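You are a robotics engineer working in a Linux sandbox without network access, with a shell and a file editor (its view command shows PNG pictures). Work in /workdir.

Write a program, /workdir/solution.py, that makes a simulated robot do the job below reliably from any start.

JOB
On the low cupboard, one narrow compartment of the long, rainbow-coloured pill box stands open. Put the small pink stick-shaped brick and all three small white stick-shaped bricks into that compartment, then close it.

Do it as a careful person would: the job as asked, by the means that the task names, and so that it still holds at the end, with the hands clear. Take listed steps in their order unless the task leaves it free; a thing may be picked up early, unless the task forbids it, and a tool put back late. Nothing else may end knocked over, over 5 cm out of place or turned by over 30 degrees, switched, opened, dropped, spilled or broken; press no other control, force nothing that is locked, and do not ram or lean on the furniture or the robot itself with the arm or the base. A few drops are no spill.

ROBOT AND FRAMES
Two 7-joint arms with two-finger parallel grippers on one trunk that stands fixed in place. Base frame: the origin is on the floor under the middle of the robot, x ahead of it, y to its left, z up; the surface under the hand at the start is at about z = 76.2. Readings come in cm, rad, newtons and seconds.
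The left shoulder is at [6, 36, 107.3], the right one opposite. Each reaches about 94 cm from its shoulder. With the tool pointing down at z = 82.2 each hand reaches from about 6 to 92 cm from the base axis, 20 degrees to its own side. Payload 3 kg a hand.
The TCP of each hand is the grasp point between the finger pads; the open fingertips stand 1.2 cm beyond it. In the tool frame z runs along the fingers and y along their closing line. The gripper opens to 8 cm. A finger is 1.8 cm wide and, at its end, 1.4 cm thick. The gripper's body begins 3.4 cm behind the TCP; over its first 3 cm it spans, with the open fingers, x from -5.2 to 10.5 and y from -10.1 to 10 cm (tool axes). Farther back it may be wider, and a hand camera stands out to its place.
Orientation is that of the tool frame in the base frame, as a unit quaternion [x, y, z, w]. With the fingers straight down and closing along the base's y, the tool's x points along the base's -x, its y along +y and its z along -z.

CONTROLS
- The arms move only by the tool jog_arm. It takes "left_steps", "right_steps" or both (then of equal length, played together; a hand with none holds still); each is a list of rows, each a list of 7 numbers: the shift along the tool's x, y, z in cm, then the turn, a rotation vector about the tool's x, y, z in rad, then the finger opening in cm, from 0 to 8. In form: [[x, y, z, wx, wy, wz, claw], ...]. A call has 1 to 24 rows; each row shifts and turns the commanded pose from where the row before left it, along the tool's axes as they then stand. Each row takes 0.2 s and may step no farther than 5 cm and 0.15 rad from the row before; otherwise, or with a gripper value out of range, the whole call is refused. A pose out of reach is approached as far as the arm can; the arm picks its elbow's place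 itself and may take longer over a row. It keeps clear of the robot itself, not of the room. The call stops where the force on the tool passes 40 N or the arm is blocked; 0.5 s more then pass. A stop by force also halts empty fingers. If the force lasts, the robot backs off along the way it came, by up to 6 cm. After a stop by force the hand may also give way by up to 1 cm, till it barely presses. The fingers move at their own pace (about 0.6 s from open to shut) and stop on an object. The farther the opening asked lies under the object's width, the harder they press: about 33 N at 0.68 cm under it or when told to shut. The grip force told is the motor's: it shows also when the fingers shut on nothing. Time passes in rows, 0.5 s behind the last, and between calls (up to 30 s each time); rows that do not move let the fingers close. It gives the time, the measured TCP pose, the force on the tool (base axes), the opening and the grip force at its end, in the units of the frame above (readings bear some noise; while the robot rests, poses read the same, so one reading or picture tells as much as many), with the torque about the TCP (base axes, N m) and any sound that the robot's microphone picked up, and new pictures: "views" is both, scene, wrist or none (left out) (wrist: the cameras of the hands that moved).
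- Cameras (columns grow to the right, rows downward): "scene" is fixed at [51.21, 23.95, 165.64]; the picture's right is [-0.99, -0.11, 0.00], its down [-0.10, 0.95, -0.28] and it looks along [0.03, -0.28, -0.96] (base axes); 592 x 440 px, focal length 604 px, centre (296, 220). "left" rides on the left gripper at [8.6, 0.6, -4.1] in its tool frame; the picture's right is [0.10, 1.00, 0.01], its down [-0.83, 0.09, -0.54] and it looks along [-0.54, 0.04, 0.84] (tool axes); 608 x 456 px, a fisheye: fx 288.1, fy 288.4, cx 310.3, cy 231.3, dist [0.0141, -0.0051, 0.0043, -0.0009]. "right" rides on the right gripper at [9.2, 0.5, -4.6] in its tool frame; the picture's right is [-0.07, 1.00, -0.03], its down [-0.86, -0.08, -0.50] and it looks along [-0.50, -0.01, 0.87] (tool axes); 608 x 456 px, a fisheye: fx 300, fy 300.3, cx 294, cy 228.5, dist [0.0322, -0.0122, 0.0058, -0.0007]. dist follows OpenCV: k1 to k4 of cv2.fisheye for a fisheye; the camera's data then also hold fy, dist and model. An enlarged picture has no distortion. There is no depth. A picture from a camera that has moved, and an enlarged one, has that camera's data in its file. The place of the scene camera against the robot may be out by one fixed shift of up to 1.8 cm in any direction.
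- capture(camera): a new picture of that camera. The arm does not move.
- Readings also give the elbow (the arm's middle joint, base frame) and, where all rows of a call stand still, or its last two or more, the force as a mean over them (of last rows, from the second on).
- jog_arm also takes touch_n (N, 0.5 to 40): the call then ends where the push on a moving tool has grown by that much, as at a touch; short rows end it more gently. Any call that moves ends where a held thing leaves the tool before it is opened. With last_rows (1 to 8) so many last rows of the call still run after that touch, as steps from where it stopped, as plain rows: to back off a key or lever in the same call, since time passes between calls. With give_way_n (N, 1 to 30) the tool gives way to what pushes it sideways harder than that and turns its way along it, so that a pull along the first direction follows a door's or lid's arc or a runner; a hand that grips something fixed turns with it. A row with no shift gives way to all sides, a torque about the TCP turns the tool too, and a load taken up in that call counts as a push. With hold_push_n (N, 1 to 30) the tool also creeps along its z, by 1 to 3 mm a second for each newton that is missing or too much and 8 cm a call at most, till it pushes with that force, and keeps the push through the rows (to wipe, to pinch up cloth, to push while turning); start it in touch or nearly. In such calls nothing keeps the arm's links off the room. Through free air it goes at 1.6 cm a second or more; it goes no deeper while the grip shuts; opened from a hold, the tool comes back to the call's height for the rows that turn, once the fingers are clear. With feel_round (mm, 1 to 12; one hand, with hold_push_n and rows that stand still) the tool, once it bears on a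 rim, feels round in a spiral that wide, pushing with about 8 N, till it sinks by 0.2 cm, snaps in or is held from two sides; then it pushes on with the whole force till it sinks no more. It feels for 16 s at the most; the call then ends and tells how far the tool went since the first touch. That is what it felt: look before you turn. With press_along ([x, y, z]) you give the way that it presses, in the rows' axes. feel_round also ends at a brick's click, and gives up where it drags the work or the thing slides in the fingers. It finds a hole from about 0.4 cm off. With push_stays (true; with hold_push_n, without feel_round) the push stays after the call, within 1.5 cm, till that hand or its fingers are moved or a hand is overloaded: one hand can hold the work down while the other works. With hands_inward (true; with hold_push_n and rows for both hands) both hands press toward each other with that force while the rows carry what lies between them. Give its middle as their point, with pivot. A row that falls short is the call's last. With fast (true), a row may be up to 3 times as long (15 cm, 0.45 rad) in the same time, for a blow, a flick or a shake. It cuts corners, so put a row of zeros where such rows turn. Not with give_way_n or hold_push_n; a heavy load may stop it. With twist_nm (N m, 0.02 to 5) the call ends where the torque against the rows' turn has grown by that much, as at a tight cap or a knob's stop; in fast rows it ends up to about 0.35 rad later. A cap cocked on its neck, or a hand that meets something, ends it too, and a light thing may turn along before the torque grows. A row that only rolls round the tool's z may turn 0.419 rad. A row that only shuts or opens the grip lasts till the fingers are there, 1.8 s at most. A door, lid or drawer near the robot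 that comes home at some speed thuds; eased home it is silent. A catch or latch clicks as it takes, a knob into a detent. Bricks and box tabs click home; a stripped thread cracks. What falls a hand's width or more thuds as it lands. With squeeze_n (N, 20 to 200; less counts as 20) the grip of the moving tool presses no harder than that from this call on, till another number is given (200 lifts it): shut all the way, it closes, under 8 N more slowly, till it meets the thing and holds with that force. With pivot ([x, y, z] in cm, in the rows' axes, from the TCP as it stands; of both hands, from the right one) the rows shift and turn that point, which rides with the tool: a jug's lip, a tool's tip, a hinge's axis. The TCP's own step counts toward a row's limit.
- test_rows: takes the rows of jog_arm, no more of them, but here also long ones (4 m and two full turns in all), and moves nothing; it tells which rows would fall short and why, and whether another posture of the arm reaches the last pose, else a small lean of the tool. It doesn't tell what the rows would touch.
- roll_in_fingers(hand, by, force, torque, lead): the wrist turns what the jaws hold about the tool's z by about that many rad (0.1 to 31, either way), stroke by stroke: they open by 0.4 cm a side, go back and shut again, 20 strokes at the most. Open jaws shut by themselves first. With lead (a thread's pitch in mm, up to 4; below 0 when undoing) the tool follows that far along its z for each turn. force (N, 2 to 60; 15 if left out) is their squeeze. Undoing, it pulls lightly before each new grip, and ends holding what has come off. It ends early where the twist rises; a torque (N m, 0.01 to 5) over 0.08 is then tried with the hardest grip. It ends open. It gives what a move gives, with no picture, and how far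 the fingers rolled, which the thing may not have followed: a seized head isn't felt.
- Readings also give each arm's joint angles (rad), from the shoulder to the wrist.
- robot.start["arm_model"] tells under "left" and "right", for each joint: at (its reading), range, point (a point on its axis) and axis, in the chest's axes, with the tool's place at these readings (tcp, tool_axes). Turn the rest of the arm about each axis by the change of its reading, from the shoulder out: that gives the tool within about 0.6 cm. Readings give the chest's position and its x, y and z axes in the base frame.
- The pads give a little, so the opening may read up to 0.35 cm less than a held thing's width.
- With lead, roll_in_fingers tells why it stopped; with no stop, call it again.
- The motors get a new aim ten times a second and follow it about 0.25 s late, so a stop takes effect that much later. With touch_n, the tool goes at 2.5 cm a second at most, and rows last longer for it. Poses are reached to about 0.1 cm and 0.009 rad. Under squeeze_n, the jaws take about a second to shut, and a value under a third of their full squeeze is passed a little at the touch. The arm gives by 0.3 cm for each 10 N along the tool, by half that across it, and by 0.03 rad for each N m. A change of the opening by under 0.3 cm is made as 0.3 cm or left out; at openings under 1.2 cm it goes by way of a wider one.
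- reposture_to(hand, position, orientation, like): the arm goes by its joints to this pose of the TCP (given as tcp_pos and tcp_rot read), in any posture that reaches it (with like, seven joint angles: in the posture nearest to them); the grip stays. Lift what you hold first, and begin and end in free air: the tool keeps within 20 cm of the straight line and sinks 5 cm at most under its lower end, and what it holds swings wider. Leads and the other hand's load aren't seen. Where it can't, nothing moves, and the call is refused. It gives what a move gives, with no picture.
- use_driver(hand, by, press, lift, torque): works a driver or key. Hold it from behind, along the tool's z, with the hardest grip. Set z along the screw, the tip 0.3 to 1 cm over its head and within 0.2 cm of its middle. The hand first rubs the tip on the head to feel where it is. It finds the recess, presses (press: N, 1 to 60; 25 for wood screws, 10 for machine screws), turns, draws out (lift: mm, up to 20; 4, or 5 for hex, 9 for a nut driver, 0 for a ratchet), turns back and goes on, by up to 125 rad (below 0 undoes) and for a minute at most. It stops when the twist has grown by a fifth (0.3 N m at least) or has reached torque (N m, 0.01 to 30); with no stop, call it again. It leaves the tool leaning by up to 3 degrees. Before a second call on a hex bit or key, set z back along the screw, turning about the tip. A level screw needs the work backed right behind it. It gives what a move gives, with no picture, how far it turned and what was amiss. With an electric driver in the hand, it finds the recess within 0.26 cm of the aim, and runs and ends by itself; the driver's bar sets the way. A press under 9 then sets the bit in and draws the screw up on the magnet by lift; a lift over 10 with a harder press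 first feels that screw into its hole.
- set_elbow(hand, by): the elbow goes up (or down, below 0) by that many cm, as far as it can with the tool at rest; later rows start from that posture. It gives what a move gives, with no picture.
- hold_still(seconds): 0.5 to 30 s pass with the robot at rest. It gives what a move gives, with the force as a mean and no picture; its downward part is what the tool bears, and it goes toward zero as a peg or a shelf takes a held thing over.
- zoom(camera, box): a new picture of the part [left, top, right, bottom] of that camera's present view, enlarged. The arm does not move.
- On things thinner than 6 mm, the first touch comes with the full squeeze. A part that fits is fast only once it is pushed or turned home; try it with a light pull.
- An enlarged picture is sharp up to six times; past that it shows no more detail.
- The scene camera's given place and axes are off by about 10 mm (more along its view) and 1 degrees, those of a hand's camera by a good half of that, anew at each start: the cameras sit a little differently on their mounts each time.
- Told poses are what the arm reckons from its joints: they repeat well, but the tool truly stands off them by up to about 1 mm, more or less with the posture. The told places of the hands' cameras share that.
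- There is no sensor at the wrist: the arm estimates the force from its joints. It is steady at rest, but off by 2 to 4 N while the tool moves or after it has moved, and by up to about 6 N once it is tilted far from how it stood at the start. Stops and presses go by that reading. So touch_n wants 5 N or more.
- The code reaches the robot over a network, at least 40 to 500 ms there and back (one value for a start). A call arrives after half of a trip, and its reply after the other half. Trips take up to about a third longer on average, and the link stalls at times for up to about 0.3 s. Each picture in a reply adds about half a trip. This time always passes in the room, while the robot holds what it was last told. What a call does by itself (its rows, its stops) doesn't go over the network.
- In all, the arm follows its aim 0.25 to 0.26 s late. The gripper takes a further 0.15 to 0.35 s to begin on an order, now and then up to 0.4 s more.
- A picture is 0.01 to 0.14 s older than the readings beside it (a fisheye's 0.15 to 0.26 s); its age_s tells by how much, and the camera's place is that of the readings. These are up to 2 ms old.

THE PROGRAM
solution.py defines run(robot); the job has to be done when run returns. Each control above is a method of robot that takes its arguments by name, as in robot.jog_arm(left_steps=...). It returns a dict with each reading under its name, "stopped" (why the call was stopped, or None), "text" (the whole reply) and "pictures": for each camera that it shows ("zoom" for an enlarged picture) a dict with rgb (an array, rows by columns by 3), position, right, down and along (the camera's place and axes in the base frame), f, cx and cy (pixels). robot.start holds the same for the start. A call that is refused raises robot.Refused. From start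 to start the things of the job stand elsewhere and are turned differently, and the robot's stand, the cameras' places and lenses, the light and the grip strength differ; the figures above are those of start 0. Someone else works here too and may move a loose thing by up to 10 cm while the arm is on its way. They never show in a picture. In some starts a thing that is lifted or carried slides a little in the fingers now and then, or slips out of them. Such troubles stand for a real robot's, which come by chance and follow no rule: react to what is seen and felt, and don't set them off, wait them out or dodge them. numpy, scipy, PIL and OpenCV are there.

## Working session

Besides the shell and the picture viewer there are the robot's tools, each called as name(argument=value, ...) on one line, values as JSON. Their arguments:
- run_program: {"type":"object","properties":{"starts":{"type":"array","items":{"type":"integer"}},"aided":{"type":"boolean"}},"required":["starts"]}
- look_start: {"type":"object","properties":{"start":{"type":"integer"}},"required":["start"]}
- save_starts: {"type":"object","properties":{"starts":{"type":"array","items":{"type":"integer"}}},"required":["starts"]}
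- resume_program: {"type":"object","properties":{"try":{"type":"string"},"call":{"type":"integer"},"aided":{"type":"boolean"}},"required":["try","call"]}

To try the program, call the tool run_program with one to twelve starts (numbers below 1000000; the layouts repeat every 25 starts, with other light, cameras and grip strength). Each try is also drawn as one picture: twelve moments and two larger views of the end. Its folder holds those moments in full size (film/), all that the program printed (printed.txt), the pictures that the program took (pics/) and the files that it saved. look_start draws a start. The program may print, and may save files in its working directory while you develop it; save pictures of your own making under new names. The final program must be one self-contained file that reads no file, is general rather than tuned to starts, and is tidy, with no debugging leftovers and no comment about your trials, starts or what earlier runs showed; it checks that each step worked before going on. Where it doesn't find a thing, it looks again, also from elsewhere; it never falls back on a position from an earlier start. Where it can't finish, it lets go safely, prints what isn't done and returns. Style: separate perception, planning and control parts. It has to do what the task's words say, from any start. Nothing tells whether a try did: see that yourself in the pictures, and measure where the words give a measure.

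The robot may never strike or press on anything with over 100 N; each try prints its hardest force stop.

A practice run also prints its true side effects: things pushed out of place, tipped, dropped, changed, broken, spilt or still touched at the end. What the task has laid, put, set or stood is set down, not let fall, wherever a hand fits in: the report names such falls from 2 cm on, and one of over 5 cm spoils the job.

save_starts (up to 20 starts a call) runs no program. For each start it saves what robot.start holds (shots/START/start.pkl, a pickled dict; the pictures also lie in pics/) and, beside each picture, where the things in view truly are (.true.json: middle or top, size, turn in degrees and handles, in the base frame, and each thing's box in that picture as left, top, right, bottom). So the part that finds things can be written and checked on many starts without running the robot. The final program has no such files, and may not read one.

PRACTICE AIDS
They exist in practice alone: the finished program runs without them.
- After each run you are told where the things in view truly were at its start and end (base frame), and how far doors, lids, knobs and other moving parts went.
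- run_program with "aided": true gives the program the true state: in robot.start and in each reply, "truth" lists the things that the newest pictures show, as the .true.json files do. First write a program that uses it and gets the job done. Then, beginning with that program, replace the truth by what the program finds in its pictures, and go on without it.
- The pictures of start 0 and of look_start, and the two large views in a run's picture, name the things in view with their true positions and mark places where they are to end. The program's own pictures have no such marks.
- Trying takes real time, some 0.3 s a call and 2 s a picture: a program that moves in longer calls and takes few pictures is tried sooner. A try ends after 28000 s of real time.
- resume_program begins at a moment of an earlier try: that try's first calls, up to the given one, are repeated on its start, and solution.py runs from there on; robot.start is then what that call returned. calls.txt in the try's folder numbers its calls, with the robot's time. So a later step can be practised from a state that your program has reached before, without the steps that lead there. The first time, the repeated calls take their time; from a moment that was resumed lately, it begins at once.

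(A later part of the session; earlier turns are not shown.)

View /workdir/tmp/a.png

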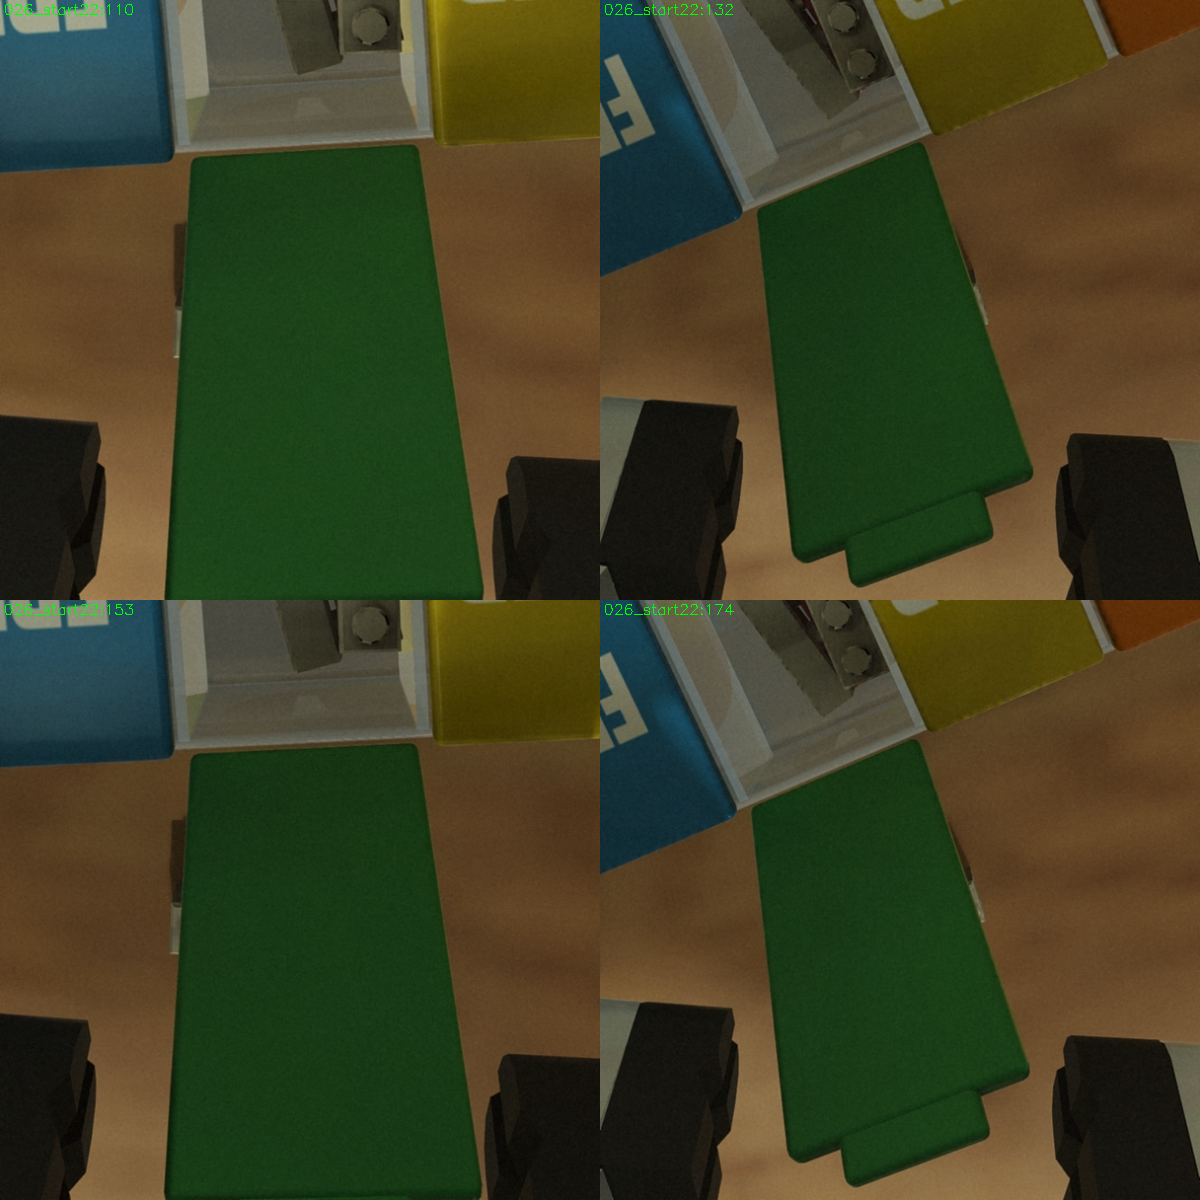

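```bash
cd /workdir && cat src/00_head.py src/01_pose.py src/10_view.py src/21_scene.py src/22_plan.py
```

```text
"""Puts the pink and the three white stick bricks into the pill box's open compartment and shuts it.

Perception calibrates each hand camera on its own finger pads and finds the cupboard top, the jar,
the pill box and the bricks. Planning picks grips and paths that keep the whole arm clear of the
wall, the jar and the open lid. Control carries them out and checks each step by sight and touch.

Lengths are in cm and angles in rad, in the base frame unless a name or comment says otherwise.
"""

import contextlib
import copy
import itertools
from dataclasses import dataclass, field, replace

import cv2
import numpy as np
from scipy.optimize import least_squares
from scipy.spatial.transform import Rotation

HANDS = ("left", "right")
CAMERAS = (*HANDS, "scene")
UP = np.array([0.0, 0.0, 1.0])
FISHEYE_LIMIT = 1.12            # widest angle from a hand camera's axis that shows anything

# The job
WANTED = {"pink": 1, "white": 3}
NOMINAL_TOP = 76.2              # first guess at the height of the cupboard top; it is then measured
TOP_SIZE = (42.0, 90.0)         # depth and length of the cupboard top
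BRICK_LENGTH, BRICK_WIDTH, BRICK_HEIGHT = 2.8, 0.7, 0.6
BRICK_BODY = 0.47               # its height without the studs
WALL_GAP = 0.5                  # between the top's rear edge and the wall
JAR_RADIUS, JAR_HEIGHT = 5.0, 18.0
CLUTTER_HEIGHT = 2.4            # of the trays, the scale and whatever else lies about

# The pill box in its own frame: origin on the cupboard under its middle, x from the red lid to
# the purple one, y toward the hinges.
LID_HUES = (2, 24, 52, 130, 203, 245, 295)
PITCH = 2.6
LID_HALF_WIDTH, TAB_FRONT, LID_BACK = 1.22, -2.4, 2.1
RIM_HEIGHT, LID_TOP = 2.2, 2.55
HINGE = np.array([0.0, 2.1, 2.38])
LID_LENGTH, LID_WIDE_OPEN = 4.55, np.radians(125)

# The hand in the tool frame
FINGERTIP, FINGER_HALF_WIDTH = 1.23, 0.875
HAND_CAMERA = np.array([8.8, 0.0, -4.4])
FULL_GAP, RELEASE_GAP, EMPTY_GAP = 8.0, 1.3, 0.25
SQUEEZE = 25                    # N


# ======================================================================================
# Geometry
# ======================================================================================

def wrap(angle, period=2 * np.pi):
    return (angle + period / 2) % period - period / 2


def heading(yaw):
    return np.array([np.cos(yaw), np.sin(yaw), 0.0])


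def rotation(vector):
    return Rotation.from_rotvec(vector).as_matrix()


def rotation_vector(matrix):
    return Rotation.from_matrix(matrix).as_rotvec()


def turned(yaw):
    cos, sin = np.cos(yaw), np.sin(yaw)
    return np.array([[cos, -sin, 0.0], [sin, cos, 0.0], [0.0, 0.0, 1.0]])


def at_height(xy, height):
    xy = np.asarray(xy, float)[..., :2]
    return np.concatenate([xy, np.broadcast_to(height, xy.shape[:-1])[..., None]], axis=-1)


def lattice(*ranges):
    """All combinations of the given values, one to a row."""
    return np.stack(np.meshgrid(*ranges, indexing="ij"), axis=-1).reshape(-1, len(ranges)).astype(float)


def tool_axes(yaw, lean):
    """The tool's axes, as columns, for one or many headings of its x and leans about its y."""
    cos, sin, flat, rise = np.cos(yaw), np.sin(yaw), np.cos(lean), np.sin(lean)
    axes = np.array([[cos * flat, sin, cos * rise], [sin * flat, -cos, sin * rise], [rise, 0 * rise, -flat]])
    return np.moveaxis(axes, (0, 1), (-2, -1))


@dataclass(frozen=True)
class Pose:
    """A tool pose: the TCP, the heading of the tool's x, and a lean about the closing line.

    A positive lean raises the hand camera. The yaw is not wrapped, so it tells how far the wrist
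    is wound.
    """
    position: np.ndarray
    yaw: float
    lean: float = 0.0

    @classmethod
    def of(cls, values):
        return cls(np.array(values[:3], float), float(values[3]), float(values[4]))

    @property
    def values(self):
        return np.array([*self.position, self.yaw, self.lean])

    @property
    def axes(self):
        return tool_axes(self.yaw, self.lean)

    def to_base(self, points):
        return self.position + np.asarray(points, float) @ self.axes.T

    def to_local(self, points):
        return (np.asarray(points, float) - self.position) @ self.axes

    def moved(self, shift):
        return replace(self, position=self.position + shift)


# ======================================================================================
# Perception: cameras
# ======================================================================================

class View:
    """A picture together with the camera that took it."""

    def __init__(self, picture, position=None, axes=None):
        self.rgb = np.asarray(picture["rgb"], np.float32)
        self.position = np.array(picture["position"] if position is None else position, float)
        told = [picture["right"], picture["down"], picture["along"]]
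        self.axes = np.array(told if axes is None else axes, float)
        self.focal = np.array([picture["f"], picture.get("fy", picture["f"])])
        self.centre = np.array([picture["cx"], picture["cy"]]) - 0.5
        self.dist = picture["dist"] if picture.get("model") == "fisheye" else None
        self.size = np.array(self.rgb.shape[1::-1])
        self.usable = np.ones(self.rgb.shape[:2], np.uint8)

    def project(self, points):
        """Pixels of base-frame points; those behind the camera land far outside."""
        local = (np.asarray(points, float) - self.position) @ self.axes.T
        if self.dist is None:
            gain = 1.0 / np.maximum(local[..., 2], 1e-3)
        else:
            radius = np.maximum(np.hypot(local[..., 0], local[..., 1]), 1e-9)
            angle = np.arctan2(radius, local[..., 2])
            bend = 1 + sum(k * angle ** (2 * i + 2) for i, k in enumerate(self.dist))
            gain = np.where(angle < FISHEYE_LIMIT, angle * bend, 50.0) / radius
        return np.clip(self.centre + self.focal * local[..., :2] * gain[..., None], -2e4, 2e4)

    def pixels_per_cm(self, point):
        return self.focal[0] / max((point - self.position) @ self.axes[2], 1.0)

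    def blurred(self, by, point):
        """The view with its grain smoothed away over so many cm at a point."""
        smooth = copy.copy(self)
        smooth.rgb = cv2.GaussianBlur(self.rgb, (0, 0), max(by * self.pixels_per_cm(point), 0.8))
        return smooth

    def sees(self, points):
        return read(self.usable, self.project(points), cv2.INTER_NEAREST) > 0

    def without(self, corners):
        """The view with the part that a convex body covers marked as not usable."""
        masked, pixels = copy.copy(self), self.project(corners)
        pixels = pixels[np.abs(pixels).max(axis=1) < 5000]
        if len(pixels) > 2:
            masked.usable = cv2.fillConvexPoly(self.usable.copy(), cv2.convexHull(pixels.astype(np.int32)), 0)
        return masked


def read(image, pixels, interpolation=cv2.INTER_LINEAR):
    """Values of an image at an array of pixels; zero outside it."""
    pixels = np.asarray(pixels, np.float32)
    count = pixels.size // 2
    table = np.resize(pixels, (count // 256 + 1, 256, 2))
    values = cv2.remap(image, table, None, interpolation).reshape(-1, *image.shape[2:])
    return values[:count].reshape(pixels.shape[:-1] + image.shape[2:])


class Grid:
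    """A level raster in the base frame: its columns run along x and its rows along y."""

    def __init__(self, low, high, step):
        self.low, self.step = np.array(low[:2], float), step
        x, y = np.meshgrid(np.arange(low[0], high[0], step), np.arange(low[1], high[1], step))
        self.xy = np.dstack([x, y])

    def cells(self, xy):
        return (np.asarray(xy)[..., :2] - self.low) / self.step

    def place(self, cells):
        return self.low + np.asarray(cells) * self.step

    def picture(self, view, height):
        """A view redrawn as seen from straight above, and where it holds anything."""
        pixels = view.project(at_height(self.xy, height))
        return read(view.rgb, pixels), read(view.usable, pixels, cv2.INTER_NEAREST) > 0


# ======================================================================================
# Planning: the room for the arm
# ======================================================================================

def block_distance(local, low, high):
    """Signed distance of points from an axis-parallel block."""
    beyond = np.maximum(low - local, local - high)
    return np.linalg.norm(np.maximum(beyond, 0), axis=-1) + np.minimum(beyond.max(axis=-1), 0)


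def lid_axes(angle):
    """Across the lid, from its hinge to its tab, and out of its upper face; in the box's frame."""
    cos, sin = np.cos(angle), np.sin(angle)
    return np.array([[1.0, 0.0, 0.0], [0.0, -cos, sin], [0.0, sin, cos]])


@dataclass
class Scene:
    """What is known of the things on the cupboard."""
    top: Frame
    box: Frame
    compartment: int
    jar: np.ndarray = None
    lid_angle: float = LID_WIDE_OPEN
    bricks: list = field(default_factory=list)
    grid: Grid = None
    room: np.ndarray = None     # on the grid: distance to the nearest thing that is not bare wood

    @property
    def height(self):
        return self.top.origin[2]

    @property
    def opening(self):
        """The box's frame, moved to the middle of the open compartment."""
        return replace(self.box, origin=self.box.to_base([lid_x(self.compartment), 0, 0]))

    def lies_on_top(self, frame):
        """Whether something lies on the cupboard top itself, not on another thing."""
        return frame.origin[2] < self.height + 1.0

    def box_corners(self):
        return self.box.to_base(lattice([-9.3, 9.3], [-2.2, 2.2], [0, RIM_HEIGHT]))

    def edge_distance(self, points):
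        return (np.array(TOP_SIZE) / 2 - np.abs(self.top.to_local(points)[..., :2])).min(axis=-1)

    def box_distance(self, points):
        return block_distance(self.box.to_local(points), [-9.25, -2.4, -9], [9.25, 2.15, LID_TOP])

    def lid_distance(self, points):
        local = (self.opening.to_local(points) - HINGE) @ lid_axes(self.lid_angle).T
        return block_distance(local, [-1.25, 0, -0.15], [1.25, LID_LENGTH, 0.15])

    def tall_distance(self, points):
        """Distance from the jar and the wall, with room for switches and door handles on the wall."""
        x, y, z = np.moveaxis(self.top.to_local(points), -1, 0)
        fittings = np.maximum(2 * ramp(z, 32, 42), 9 * ramp(np.abs(y) - TOP_SIZE[1] / 2, -5, 20))
        distance = TOP_SIZE[0] / 2 + WALL_GAP - fittings - x
        if self.jar is not None:
            local = np.stack([np.linalg.norm((points - self.jar)[..., :2], axis=-1), z], axis=-1)
            distance = np.minimum(distance, block_distance(local, -99, [JAR_RADIUS + 0.4, JAR_HEIGHT]))
        return distance

    def low_distance(self, points, but=None):
        """Distance from the things that lie on the cupboard, but for one brick."""
        above = points[..., 2] - self.height - CLUTTER_HEIGHT
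        room = read(self.room, self.grid.cells(points))
        distance = np.minimum(block_distance(np.stack([room, above], axis=-1), -99, 0), self.box_distance(points))
        for brick in self.bricks:
            if brick is not but:
                size = np.array([BRICK_LENGTH / 2, BRICK_WIDTH / 2, BRICK_HEIGHT])
                distance = np.minimum(distance, block_distance(brick.frame.to_local(points), -size, size))
        return distance

    def clearance(self, centres, radii, at_work):
        """The least gap between an arm's balls and the things, for each posture.

        A hand at work may go down among the low things; on its way it has to stay above them all.
        """
        fingers = np.arange(len(radii)) < len(finger_balls(0))
        height = centres[..., 2] - self.height
        if at_work:
            distance = np.where(fingers, np.inf, np.minimum(self.low_distance(centres), height) + 0.4)
        else:
            distance = height - np.where(fingers, LID_TOP - 1, LID_TOP)
        distance = np.minimum(distance, self.lid_distance(centres) + 0.4)
        return (np.minimum(distance, self.tall_distance(centres)) - radii).min(axis=-1)


# ======================================================================================
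# Planning: paths, grips, and where to let go
# ======================================================================================

def path_length(steps):
    """How far the outer parts of the hand travel in steps of (x, y, z, yaw, lean)."""
    return np.linalg.norm(steps * [1, 1, 1, 12, 16], axis=-1)


def route_length(waypoints):
    return path_length(np.diff(waypoints, axis=0)).sum()


def spaced(waypoints, count):
    """Evenly spaced poses along waypoints, the first one left out."""
    along = np.concatenate([[0], np.cumsum(path_length(np.diff(waypoints, axis=0)) + 1e-9)])
    wanted = np.linspace(0, along[-1], count + 1)[1:]
    return np.stack([np.interp(wanted, along, column) for column in np.transpose(waypoints)], axis=1)


def tip_depth(lean):
    """How far the lowest edge of the fingertips lies under the TCP."""
    return FINGERTIP * np.cos(lean) + FINGER_HALF_WIDTH * abs(np.sin(lean))


def pinch_pose(point, yaw, lean):
    """The pose whose fingertips reach down to a point with the lowest part of their pads."""
    pad = tool_axes(yaw, lean) @ [-0.55 * np.clip(lean / 0.4, -1, 1), 0, FINGERTIP - 0.2]
    return Pose(at_height(point - pad, point[2] + tip_depth(lean)), yaw, lean)


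def carried(pose, old, new):
    """A pose that was planned for a thing's old frame, shifted and turned along to its new one."""
    turn = wrap(new.yaw - old.yaw, np.pi)
    position = new.origin + turned(turn) @ (pose.position - old.origin)
    return Pose(at_height(position, pose.position[2]), pose.yaw + turn, pose.lean)


def windings(yaw, period=np.pi):
    """The equivalents of a heading that a wrist may be able to turn to."""
    return np.arange(wrap(yaw - period / 2 + 1.6, period) + period / 2 - 1.6, 2 * np.pi + 1.6, period)


@dataclass(frozen=True)
class Grip:
    hand: str
    pose: Pose              # with the fingertips down on what the brick lies on
    gap: float
    skew: float             # of the brick against the pads; a small one is pressed straight
    direct: bool            # whether the brick can go into the box without another grip
    brick: Brick


class Planner:
    """Chooses poses and paths; it reads the scene and the arms' state and moves nothing."""

    LEANS = np.radians([0, 7, -7, 14, -14, 21, -21, 28, 35, 42, 49])
    SKEWS = np.radians([0, 10, -10, 20, -20, 30, -30, 50, -50, 60, -60, 70, -70, 80, -80, 90])
    SELF_RIGHTING = np.radians(35)
    # Where the fingers meet, along and beside a brick. Where the hand does not fit over its middle,
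    # they take it by one end, or one of them sweeps it along as they shut.
    MEETING_POINTS = ((0, 0), (1, 0), (-1, 0), (0, 1.2), (0, -1.2), (0, 2.2), (0, -2.2))
    HOVER = 3.7             # height of the fingertips while they look at a brick or carry it
    OVER_LID, OVER_JAR = 10.0, JAR_HEIGHT + 4.5
< truncated lines 360-420 >
...                  margin, best = left, [Pose.of(values) for values in batch[index][1:]]
                    if margin == np.inf:
                        return best
            if carrying and margin > 0.8:
                break
        return best

    def _margin(self, hand, path, postures, spare, gap):
        """The room that is left where a path is tighter than its ends need; infinite if it is nowhere."""
        clearance = self.clearance(hand, postures, gap, with_other=True)
        from_ends = np.minimum(path_length(path - path[0]) / 8 + clearance[0],
                               path_length(path - path[-1]) / 8 + clearance[-1])
        cramped = spare.min() < min(spare[0], spare[-1], 0.2) - 0.03
        return clearance[clearance < np.minimum(from_ends - 0.15, 1.6)].min(
            initial=0.6 + 6 * max(spare.min(), 0) if cramped else np.inf)

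    def _carrying_cost(self, way):
        """Over bare wood is the best way, since a brick that slips there can be picked up again."""
        points = at_height(spaced(way, 50), self.scene.height)
        room = np.minimum(self.scene.low_distance(points), self.scene.edge_distance(points) - 2)
        return route_length(way) * (1 + 6 * np.mean(room < 1.0))

    def _routes(self, hand, start, end, carrying):
        """Groups of waypoint lists to try: the low ones first, those that leave or arrive aslant last."""
        def over(height, stops, first=start, last=end):
            aloft = [[*via[:2], height, *via[3:]] for via in (first, *stops, last)]
            return np.array([start, first, *aloft, last, end])

        span, vias = np.arange(-18, 19, 4.5), [()]
        for middle in (start + end) / 2 + lattice(span, span, [0], [0], [0]):
            if not carrying or self.scene.edge_distance(middle[:3]) > 2:
                vias += [(middle,), ([*middle[:3], *start[3:]], [*middle[:3], *end[3:]])]
        low, ahead = max(start[2], end[2]), self._ahead(hand)
        ahead = [] if carrying and self.scene.edge_distance(ahead[:3]) < 2 else [ahead]
        heights = sorted({max(low, self.scene.height + rise) for rise in (self.OVER_LID, self.OVER_JAR)})
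        if carrying:
            heights.insert(0, low)
        elif path_length(end - start) < 8:
            yield [np.array([start, end])]
        for height in heights:
            yield sorted((over(height, stops) for stops in vias), key=route_length)
        yield [np.array([start, end]), over(heights[-1], ahead)]
        asides = sorted(lattice([-9, 0, 9], [-9, 0, 9], [1, 9], [-0.7, 0, 0.7], [0]), key=path_length)
        yield [over(heights[-1], ahead, first=start + aside) for aside in asides]
        yield [over(heights[-1], ahead, last=end + aside) for aside in asides]

    def wandering(self, hand):
        """How far an arm's joints have wandered from the posture that it would take up directly."""
        model = self.arms.models[hand]
        path = spaced([self.arms.first_aim[hand].values, self.arms.aim[hand].values], 20)
        postures, spare = model.follow(model.rest, path[None])
        return (self.arms.joints(hand) - postures[0, -1]) * (spare[0, -1] > 0)

    def easier_posture(self, hand):
        """A step back from a posture that has wandered, with the tool in place; None if there is none."""
        joints, wandering = self.arms.joints(hand), self.wandering(hand)
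        guess = joints - wandering / max(np.abs(wandering).max() / 0.5, 1)
        postures, spare = self.arms.models[hand].follow(guess, np.tile(self.arms.aim[hand].values, (1, 2, 1)))
        sweep = np.linspace(joints, postures[0, -1], 7)
        clear = self.clearance(hand, sweep, self.arms.gap(hand), with_other=True).min() > self.GOOD_CLEARANCE
        return sweep[-1] if clear and spare[0, -1] > 0 and np.abs(sweep[-1] - joints).max() > 0.2 else None

    def _drop_poses(self, lean, across=0.0):
        point = self.scene.opening.to_base([across, 0, LID_TOP])
        return [pinch_pose(point, yaw, lean) for yaw in windings(self.scene.box.yaw + np.pi / 2)]

    def _drop_effort(self, hand, poses):
        behind_lid = [np.sin(pose.yaw - self.scene.box.yaw) > 0 for pose in poses]
        both = self.effort(hand, poses + [self.before_box(pose) for pose in poses], RELEASE_GAP)
        return both.reshape(2, -1).max(axis=0) + 1.5 * np.array(behind_lid)

    def before_box(self, drop):
        """Where the hand stops to look: over the front of the compartment, its camera not too low."""
        upright = replace(drop, lean=max(drop.lean, -0.13))
        return upright.moved(turned(self.scene.box.yaw) @ [0, -2.0, self.HOVER - LID_TOP])

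    def drops(self, hand, lean, across):
        """Poses that hold a brick over the compartment, the best first; a little askew if need be."""
        poses = [pose for tilt in (0, 0.12, -0.12) for pose in self._drop_poses(lean + tilt, across)]
        return ranked(poses, self._drop_effort(hand, poses) + [60 * abs(pose.lean - lean) for pose in poses])

    def _drop_costs(self, hand):
        """For each lean, the least cost of bringing a brick that is held so over the compartment."""
        poses = [pose for lean in self.LEANS for pose in self._drop_poses(lean)]
        return self._drop_effort(hand, poses).reshape(len(self.LEANS), -1).min(axis=1)

    def _hidden(self, brick, poses):
        """The share of a brick that other things hide from the camera of a hand hovering over each pose."""
        eyes = np.array([self.above(pose).to_base(HAND_CAMERA) for pose in poses])
        spots = brick.frame.to_base(lattice([-1.2, -0.4, 0.4, 1.2], [0], [BRICK_BODY]))
        rays = spots + (eyes[:, None] - spots) * np.linspace(0.05, 0.3, 6)[:, None, None, None]
        return (self.scene.low_distance(rays, brick) < 0).any(axis=0).mean(axis=1)

    def _pinches(self, brick, skew, along, aside):
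        """Poses for taking a brick at a skew, each with the opening and the cost that its room gives."""
        cos, sin = np.cos(skew), abs(np.sin(skew))
        width = min((BRICK_WIDTH + 2.0 * sin) / max(cos, 0.1), BRICK_LENGTH * sin + BRICK_WIDTH * cos)
        centred = [pinch_pose(brick.frame.to_base([along, 0, 0]) + aside * heading(yaw + np.pi / 2), yaw, lean)
                   for lean in self.LEANS for yaw in windings(brick.frame.yaw - skew)]
        offsets = (0.0,) if abs(skew) < self.SELF_RIGHTING else (0.0, -0.5 * sin ** 4, 0.5 * sin ** 4)
        choices, hidden = [], self._hidden(brick, centred)
        for offset, play in itertools.product(offsets, (0.9, 0.6)):
            poses = [pose.moved(offset * heading(pose.yaw)) for pose in centred]
            gap = width + play + 2 * abs(aside)
            corners = finger_corners(gap)
            room = self.scene.low_distance(np.array([pose.to_base(corners) for pose in poses]), brick).min(axis=1)
            costs = (7.0 * np.maximum(0.8 - room, 0) ** 2 + 20 * (room < 0.1)
                     + 2 * abs(offset) + 2 * (0.9 - play) + 6 * hidden)
            choices.append([(pose, gap, cost if gap <= FULL_GAP else np.inf) for pose, cost in zip(poses, costs)])
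        return [min(choice, key=lambda option: option[2]) for choice in zip(*choices)]

    def grips(self, bricks, failed):
        """Ways to take one of some bricks, the best first; those like a failed one come late."""
        drop_costs = {hand: dict(zip(self.LEANS, self._drop_costs(hand))) for hand in HANDS}
        least = {hand: min(drop_costs[hand].values()) for hand in HANDS}
        grips, costs = [], []
        for (along, aside), skew, brick in itertools.product(self.MEETING_POINTS, self.SKEWS, bricks):
            straightens = abs(skew) < self.SELF_RIGHTING
            neat = straightens and not (along or aside)
            risk = 4 * abs(skew) if straightens else 2 + 6 * (np.pi / 2 - abs(skew))
            risk += 6 * abs(along) + (4 + 2 * risk) * abs(aside)
            if min(costs, default=np.inf) < risk + 5.0 * (not neat) or along and not straightens:
                continue
            poses, gaps, room_costs = zip(*self._pinches(brick, skew, along, aside))
            for hand in HANDS:
                relayed = 5.0 + min(least[hand], max(least[other_hand(hand)], 4.0))
                for pose, gap, cost in zip(poses, gaps, self.effort(hand, poses, max(gaps)) + room_costs):
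                    onward = drop_costs[hand][pose.lean] + 3 * abs(pose.lean) if neat else np.inf
                    failures = sum(np.linalg.norm(pose.position - old.position) < 1.5
                                   and abs(wrap(pose.yaw - old.yaw, np.pi)) < 0.3 for old in failed)
                    grips.append(Grip(hand, pose, gap, skew, onward < relayed, brick))
                    costs.append(cost + risk + min(onward, relayed) + 3 * abs(pose.lean)
                                 + 1.0 * (hand != self.arms.busy) + 8.0 * failures)
        return ranked(grips, costs)

    def still_fits(self, grip, pose):
        """Whether a grip that is corrected to a pose stays near its plan, and as clear of the box."""
        planned, room = (self.scene.box_distance(at.to_base(finger_corners(grip.gap))).min()
                         for at in (grip.pose, pose))
        return path_length(pose.values - grip.pose.values) < 1.2 and room > min(planned - 0.15, 0.4)

    def relays(self, grip):
        """Poses to set a held brick down at so that it can be taken afresh, the best first."""
        scene = self.scene
        spots = scene.top.to_base(lattice(np.arange(-16, 17, 2.5), np.arange(-40, 41, 2.5), [0]))
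        room = np.minimum(scene.low_distance(spots), scene.edge_distance(spots))
        awkward = (0.03 * np.linalg.norm(spots - grip.pose.position, axis=1)
                   + 0.02 * np.linalg.norm(spots - scene.box.origin, axis=1) + np.maximum(5.5 - room, 0)
                   + 0.3 * np.maximum(14 - scene.tall_distance(spots), 0))
        chosen = [index for index in np.argsort(awkward) if room[index] > 3.5][:100]
        layings = [(index, yaw) for index in chosen for yaw in windings(0.0, np.pi / 6)]
        retake = np.full(len(layings), np.inf)
        for hand in HANDS:
            drop_costs = self._drop_costs(hand) + 6 * np.abs(self.LEANS)
            lean = self.LEANS[drop_costs.argmin()]
            for turn in {grip.skew, grip.skew - np.pi * np.sign(grip.skew)}:
                poses = [pinch_pose(spots[index], yaw + turn, lean) for index, yaw in layings]
                cost = self.effort(hand, poses, 2.0) + drop_costs.min() + 1.0 * (hand != grip.hand)
                retake = np.minimum(retake, cost)
        poses = [pinch_pose(spots[index], yaw, grip.pose.lean) for index, yaw in layings]
        return ranked(poses, self.effort(grip.hand, poses, grip.gap) + retake + awkward[[i for i, _ in layings]])

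    def lid_strokes(self, hand):
        """Lists of poses that swing the lid down with shut fingers, the best first."""
        strokes = [self.lid_stroke(yaw, lean) for lean in self.LEANS[:-2]
                   for yaw in windings(self.scene.box.yaw + np.pi / 2)]
        without_lid = Planner(self.arms, replace(self.scene, lid_angle=0.0))
        efforts = without_lid.effort(hand, [pose for stroke in strokes for pose in stroke], 0.0)
        costs = efforts.reshape(len(strokes), -1).max(axis=1) + [4 * abs(s[0].lean) for s in strokes]
        return list(zip(ranked(strokes, costs), np.sort(costs)))

    def lid_stroke(self, yaw, lean):
        """The fingers' front edge follows the lid round its hinge, so that it hardly rubs on it."""
        opening, axes = self.scene.opening, tool_axes(yaw, lean)
        facing = -np.sign(np.sin(yaw - opening.yaw))
        edge = axes @ [facing * FINGER_HALF_WIDTH, 0, FINGERTIP]
        upright = np.pi / 2 + facing * lean
        overlap = 1.1
        stroke = []
        for angle in np.linspace(self.scene.lid_angle, np.radians(14), 14):
            along = lid_axes(angle)
            point = HINGE + LID_LENGTH * along[1] + 0.17 * along[2] - overlap * lid_axes(min(angle, upright))[1]
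            stroke.append(Pose(opening.to_base(point) - edge, yaw, lean))
        lowest = opening.to_base([0, 0, LID_TOP])[2] + tip_depth(lean) + 0.6
        stroke = [pose.moved(UP * max(lowest - pose.position[2], 0)) for pose in stroke]
        behind = stroke[0].moved(turned(opening.yaw) @ [0, 1.0, 0])
        return [behind.moved(-3.5 * axes[:, 2]), behind, *stroke]

    def over_lid(self, pose):
        """The pose moved to where its camera has the box in view from above the open lid."""
        return pinch_pose(self.scene.opening.to_base([0, 1, 8.0]), pose.yaw, pose.lean)

    def viewpoints(self, target):
        """The hand that can best look down on a place from nearby, and its poses for that."""
        poses = [Pose(target + 24 * (np.sin(slant) * heading(yaw) + np.cos(slant) * UP)
                      - tool_axes(yaw, lean) @ HAND_CAMERA, yaw, lean)
                 for slant, lean in ((0.15, 0.0), (0.45, 0.0), (0.7, -0.25)) for yaw in windings(0.0, np.pi / 6)]
        oblique = 0.5 * (target[2] + 24 - np.array([pose.position[2] for pose in poses]))
        costs = {hand: self.effort(hand, poses, FULL_GAP, at_work=False) + oblique for hand in HANDS}
        hand = min(HANDS, key=lambda name: costs[name].min())
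        return hand, ranked(poses, costs[hand])

    def side_views(self, hand):
        """Poses a little above and beside a hand's present one, the best first."""
        aim = self.arms.aim[hand]
        poses = [aim.moved(turned(aim.yaw) @ [0, sideways, 6]) for sideways in (0, 7, -7)]
        return ranked(poses, self.effort(hand, poses, self.arms.gap(hand), at_work=False))

    def lookouts(self, hand):
        """Poses from which a hand's camera overlooks its half of the top, the best first."""
        top, side = self.scene.top, 1 if hand == "left" else -1
        options = lattice([-2, -8, -14, -20], [22, 28, 34, 16], [36, 30], [0, 0.5, 1])
        poses = [Pose(top.to_base([x, side * y, z]), np.pi + top.yaw * (1 - square)) for x, y, z, square in options]
        costs = self.effort(hand, poses, FULL_GAP, at_work=False) + np.abs(options - options[0]) @ [0.05, 0.1, 0.1, 1]
        return ranked(poses, costs)

    def parking(self, hand):
        """Poses near the hand's own shoulder where it is out of the other's way, the best first."""
        shoulder, side = self.arms.models[hand].points[0], 1 if hand == "left" else -1
        poses = [Pose(at_height(shoulder, self.scene.height + rise) + reach * heading(turn), np.pi + turn)
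                 for reach, rise in ((39, 33), (28, 45)) for turn in side * np.radians([50, 30, 10])]
        distances = np.array([np.linalg.norm((pose.position - self.scene.box.origin)[:2]) for pose in poses])
        return ranked(poses, self.effort(hand, poses, FULL_GAP, at_work=False) - 0.1 * np.minimum(distances, 55))


def ranked(options, costs):
    return [options[index] for index in np.argsort(costs) if np.isfinite(costs[index])]


def other_hand(hand):
    return HANDS[1 - HANDS.index(hand)]
```

```bash
cd /workdir && cat src/30_arms.py src/31_survey.py
```

```text
# ======================================================================================
# Control: arms and cameras
# ======================================================================================

class Setback(Exception):
    """A step did not work; the job looks again and goes on from what it then sees."""


class Arms:
    """Moves the hands through poses and keeps their latest readings."""

    ROW_SHIFT, ROW_TURN, MOST_ROWS = 4.0, 0.14, 24

    def __init__(self, robot):
        self.robot = robot
        self.readings = start = robot.start
        self.models = {hand: ArmModel(start["arm_model"][hand], np.array(start["chest position"]),
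                                      start["chest axes"]) for hand in HANDS}
        self.aim = {hand: Pose(np.zeros(3), np.pi) for hand in HANDS}
        self.aim_axes, self.claw, self.busy = {}, {}, None
        for hand in HANDS:
            self._aim_at_reading(hand)
            self.claw[hand] = float(np.clip(self.gap(hand), 0, FULL_GAP))
        self.first_aim = dict(self.aim)

    def joints(self, hand):
        return np.array(self.readings[f"{hand}_joint angles"])

    def gap(self, hand):
        return self.readings[f"{hand}_finger_gap"]

    def position(self, hand):
        return np.array(self.readings[f"{hand}_tcp_pos"], float)

    def axes(self, hand):
        return Rotation.from_quat(self.readings[f"{hand}_tcp_rot"]).as_matrix()

    def to_base(self, hand, points):
        return self.position(hand) + np.asarray(points, float) @ self.axes(hand).T

    def _aim_at_reading(self, hand):
        axes, yaw = self.axes(hand), self.aim[hand].yaw
        yaw += wrap(np.arctan2(axes[0, 1], -axes[1, 1]) - yaw)
        self.aim[hand], self.aim_axes[hand] = Pose(self.position(hand), yaw, np.arcsin(axes[2, 0])), axes

    def _play(self, hand, poses, **options):
        """Runs a row for each pose, in as many calls as that takes. Tells whether none was stopped."""
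        for first in range(0, len(poses), self.MOST_ROWS):
            rows, position, axes = [], self.aim[hand].position, self.aim_axes[hand]
            for pose in poses[first:first + self.MOST_ROWS]:
                rows.append([*((pose.position - position) @ axes).tolist(),
                             *rotation_vector(axes.T @ pose.axes).tolist(), self.claw[hand]])
                position, axes = pose.position, pose.axes
            self.readings = self.robot.jog_arm(**{f"{hand}_steps": rows}, **options)
            self.aim[hand], self.aim_axes[hand] = pose, axes
            stopped, (shift, turn) = self.readings["stopped"] or "", self._off(hand, pose)
            if turn > 0.02 or "measured" in stopped:
                self._aim_at_reading(hand)
            elif stopped or shift > 0.2:
                self.aim[hand] = replace(pose, position=self.position(hand))
            if stopped or shift > 1.5 or turn > 0.04:
                return False
        return True

    def _off(self, hand, pose):
        """How far a hand is shifted and turned from a pose."""
        return (np.linalg.norm(self.position(hand) - pose.position),
                np.linalg.norm(rotation_vector(pose.axes.T @ self.axes(hand))))

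    def move(self, hand, waypoints, pace=0.5, **options):
        """Goes through the waypoints in straight lines; pace is the share of full speed."""
        poses, last = [], self.aim[hand].values
        for waypoint in waypoints:
            step = waypoint.values - last
            rows = max(np.linalg.norm(step[:3]) / self.ROW_SHIFT, np.linalg.norm(step[3:]) / self.ROW_TURN)
            rows = int(np.ceil(rows / pace - 1e-6))
            poses += [Pose.of(last + step * (row + 1) / rows) for row in range(rows)]
            last = waypoint.values
        if not self._play(hand, poses or waypoints[-1:], **options):
            raise Setback(f"the {hand} hand stopped short: {self.readings['stopped'] or 'out of reach'}")
        if self._off(hand, waypoints[-1])[0] > 0.3:
            self._play(hand, waypoints[-1:], **options)

    def touch_down(self, hand, depth, force=6.0):
        """Sinks slowly till the fingers touch. Gives the height of their tips there, or None."""
        poses = [self.aim[hand].moved(-UP * sunk) for sunk in np.arange(0.06, depth, 0.06)]
        if self._play(hand, poses, touch_n=force):
            self.aim[hand], self.aim_axes[hand] = poses[-1], poses[-1].axes
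            return None
        return self.position(hand)[2] - tip_depth(poses[0].lean)

    def shift(self, hand, by, pace=0.3):
        self.move(hand, [self.aim[hand].moved(by)], pace)

    def set_claw(self, hand, opening):
        if opening != self.claw[hand]:
            self.claw[hand] = float(opening)
            self._play(hand, [self.aim[hand]], squeeze_n=SQUEEZE)
        return self.gap(hand)

    def reposture(self, hand, joints):
        """Takes up another posture with the tool where it is."""
        aim = self.aim[hand]
        with contextlib.suppress(self.robot.Refused):
            self.readings = self.robot.reposture_to(hand=hand, position=aim.position.tolist(), like=joints.tolist(),
                                                    orientation=Rotation.from_matrix(aim.axes).as_quat().tolist())
            self._aim_at_reading(hand)


class Cameras:
    """Takes pictures and gives them as views, with the hand cameras' true mounting."""

    def __init__(self, robot, arms):
        self.robot, self.arms = robot, arms
        self.first = {name: View(picture) for name, picture in robot.start["pictures"].items()}
        self.corrections = {hand: np.zeros(6) for hand in HANDS}
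        self.mounts = {hand: ((self.first[hand].position - arms.position(hand)) @ arms.axes(hand),
                              self.first[hand].axes @ arms.axes(hand)) for hand in HANDS}

    def _mounted(self, name, view):
        """Corrects a hand camera's view and masks the fingers in it."""
        if name in HANDS:
            view, half = remounted(view, self.corrections[name]), self.arms.gap(name) / 2
            pad = lattice([-1, 1], [half - 0.1, half + 1.6], [-0.7, 1.3])
            link = [*lattice([-1.1, 1.1], [half + 0.6, half + 1.7], [-0.5]),
                    *lattice([-1.2, 1.2], [half, half + 3], [-3.4])]
            for part, side in itertools.product((pad, link), (-1, 1)):
                view = view.without(self.arms.to_base(name, np.multiply(part, [1, side, 1])))
        return view

    def outlook(self, name):
        """The camera as it stands now, to tell what a picture would cover; its pixels are stale."""
        view = copy.copy(self.first[name])
        if name in HANDS:
            position, axes = self.mounts[name]
            view.position, view.axes = self.arms.to_base(name, position), axes @ self.arms.axes(name).T
        return self._mounted(name, view)

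    def wide(self, name):
        return self._mounted(name, View(self.robot.capture(camera=name)["pictures"][name]))

    def close_up(self, name, points):
        """An enlarged picture that takes in the points as far as the camera sees them."""
        outlook = self.outlook(name)
        pixels = outlook.project(points)
        pixels = pixels[np.abs(pixels).max(axis=1) < 2000]
        if not len(pixels):
            raise Setback(f"the {name} camera faces away from what it should look at")
        pixels = np.clip(pixels, 0, outlook.size)
        low, high = pixels.min(axis=0), pixels.max(axis=0)
        size = np.maximum(high - low, 70)
        low = np.clip((low + high - size) / 2, 0, outlook.size - size)
        reply = self.robot.zoom(camera=name, box=[int(value) for value in (*low, *(low + size))])
        return self._mounted(name, View(reply["pictures"]["zoom"]))

    def calibrate(self, hand):
        """Measures a hand camera's mounting on the wide open fingers. Tells how well they fit."""
        self.corrections[hand] = np.zeros(6)
        views = [self.close_up(hand, self.arms.to_base(hand, lattice([0], [2.6 * side, 6.4 * side], [-2.0, 2.8])))
                 for side in (-1, 1)]
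        edges = [self.arms.to_base(hand, pad_edges(side, FULL_GAP)) for side in (-1, 1)]
        self.corrections[hand], quality = fit_mounting(views, edges)
        return quality


# ======================================================================================
# Control: keeping the scene up to date
# ======================================================================================

class Surveyor:
    """Aims the cameras from where they stand and enters what perception finds into the scene."""

    TILE = 11.5             # half the side of the patch of the top that one close-up covers

    def __init__(self, cameras):
        self.cameras = cameras
        self.scene = None
        self.first_views = []
        self.height_felt = False
        self.mirages = []   # frames at which a closer look has found no brick

    def tiles(self):
        return self.scene.top.to_base(lattice([-10.5, 10.5], [-33.75, -11.25, 11.25, 33.75], [0]))

    def close_box(self, name, guess, margin):
        corners = lattice([-9.3 - margin, 9.3 + margin], [-2.5 - margin, 2.2 + margin], [LID_TOP])
        return self.cameras.close_up(name, guess.to_base(corners))

    def find_box(self, views, height):
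        """The box and a close-up of it, from the camera that shows it best."""
        spotted = [(*spot_box(view, height), name) for name, view in views.items()]
        for guess, score, name in sorted(spotted, key=lambda found: 0.25 * (found[2] == "scene") - found[1]):
            if score > 0.3:
                view = self.close_box(name, guess, 2.5)
                box, quality = fit_box(view, spot_box(view, height)[0], self.height_felt)
                if quality > 0.35:
                    return box, view
        raise Setback("the pill box is not in sight")

    def overview(self, views):
        """Finds the box, its open compartment, the cupboard top and the jar from wide views."""
        box, view = self.find_box(views, self.scene.height if self.scene else NOMINAL_TOP)
        covers = [lid_cover(view, box, index) for index in range(len(LID_HUES))]
        covers = [1.0 if cover is None else cover for cover in covers]
        compartment = self.scene.compartment if self.scene and min(covers) > 0.3 else int(np.argmin(covers))
        all_views = [*views.values(), *self.first_views]
        self.first_views = self.first_views or all_views
        top = find_top(all_views, box)
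        jar, clearness = find_jar(views.values(), top)
        if clearness < 0.5:
            jar, clearness = find_jar(all_views, top)
        if clearness < 0.3:
            jar = self.scene.jar if self.scene else None
        self.scene = Scene(top, box, compartment, jar)

    def scan(self):
        """Finds the loose bricks and the clutter, tile by tile, with the nearer hand camera."""
        scene = self.scene
        grid = Grid(scene.top.origin - 52, scene.top.origin + 52, 0.2)
        bare, found = np.zeros(grid.xy.shape[:2], np.uint8), []
        outlooks = {hand: self.cameras.outlook(hand) for hand in HANDS}
        for centre in self.tiles():
            tile = Frame(centre, scene.top.yaw)
            corners = tile.to_base(lattice([-1, 1], [-1, 1], [0]) * (self.TILE + 2.5))
            able = [hand for hand in HANDS if outlooks[hand].sees(np.array([centre, *corners])).sum() > 1]
            if able:
                nearer = min(able, key=lambda hand: np.linalg.norm(outlooks[hand].position - centre))
                view = self.cameras.close_up(nearer, corners)
                wood = wood_around(view, centre, self.TILE, scene.edge_distance)
                bare |= bare_wood(view, grid, centre, wood)
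                found += self._bricks(view, tile, self.TILE + 1, wood, True)
        scene.bricks = distinct(self._doubted(found))
        scene.grid, scene.room = grid, free_room(bare, grid, scene)

    def _bricks(self, view, tile, radius, wood, on_wood):
        view = view.without(self.scene.box_corners()) if on_wood else view
        return [fit_brick(view, brick, wood) for brick in spot_bricks(view, tile, radius, wood, on_wood)
                if self.scene.edge_distance(brick.frame.origin) > -1]

    def _doubted(self, bricks):
        return [replace(brick, score=brick.score - 0.12 * sum(same_place(brick.frame, old) for old in self.mirages))
                for brick in bricks]

    def inspect(self, hand, centre):
        """The bricks that a near look finds around a place, on the wood or on top of other things."""
        scene, tile = self.scene, Frame(centre, self.scene.top.yaw)
        view = self.cameras.close_up(hand, tile.to_base(lattice([-1, 1], [-1, 1], [0]) * self.TILE))
        wood = wood_around(view, centre, self.TILE, scene.edge_distance)
        lying = distinct(self._doubted(self._bricks(view, tile, self.TILE, wood, True)))
        return lying or self.raised_bricks(view, tile, self.TILE)

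    def raised_bricks(self, view, tile, radius):
        """The bricks that lie on the box or on the clutter; those in the compartment are left out."""
        scene, found = self.scene, []
        wood = wood_around(view, tile.origin, radius, scene.edge_distance)
        for brick in self._bricks(view, tile.moved(UP * LID_TOP), radius, wood, False):
            beside = (np.abs(scene.box.to_local(brick.frame.origin)[:2]) - [9.2, 2.0]).max()
            if beside < 0:
                across = abs(scene.opening.to_local(brick.frame.origin)[0])
                like_print = abs(wrap(across, PITCH)) < 0.5 and abs(np.sin(brick.frame.yaw - scene.box.yaw)) < 0.3
                borne = across > LID_HALF_WIDTH + 0.2 and (brick.score > 0.75 or not like_print)
            else:
                borne = beside > 4 and scene.low_distance(at_height(brick.frame.origin, scene.height)[None])[0] < -1
            if borne:
                found.append(brick)
        return distinct(self._doubted(found), 0.5)

    def refit_brick(self, view, brick):
        """The brick as a close-up shows it, or None if it is no longer there."""
        wood = wood_around(view, brick.frame.origin, 5, self.scene.edge_distance)
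        found = distinct(self._bricks(view, brick.frame, 2.5, wood, self.scene.lies_on_top(brick.frame)))
        return min((other for other in found if other.colour == brick.colour), default=None,
                   key=lambda other: np.linalg.norm(other.frame.origin - brick.frame.origin))

    def refit_box(self, hand):
        """Measures the box with a camera near it. Gives that close-up, or None if the box does not fit it."""
        view = self.close_box(hand, self.scene.box, 0.5)
        box, quality = fit_box(view, self.scene.box, self.height_felt)
        if quality < 0.5:
            return None
        self.scene.box = box
        return view

    def lid_looks_shut(self, hand):
        view = self.close_box(hand, self.scene.box, 0.5)
        return (lid_cover(view, self.scene.box, self.scene.compartment) or 0) > 0.5

    def correct_height(self, by):
        """Takes over the height of the cupboard top that the fingers have felt."""
        scene, shift = self.scene, UP * by
        scene.top, scene.box = scene.top.moved(shift), scene.box.moved(shift)
        scene.bricks = [replace(brick, frame=brick.frame.moved(shift)) for brick in scene.bricks]
        self.height_felt = True
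```

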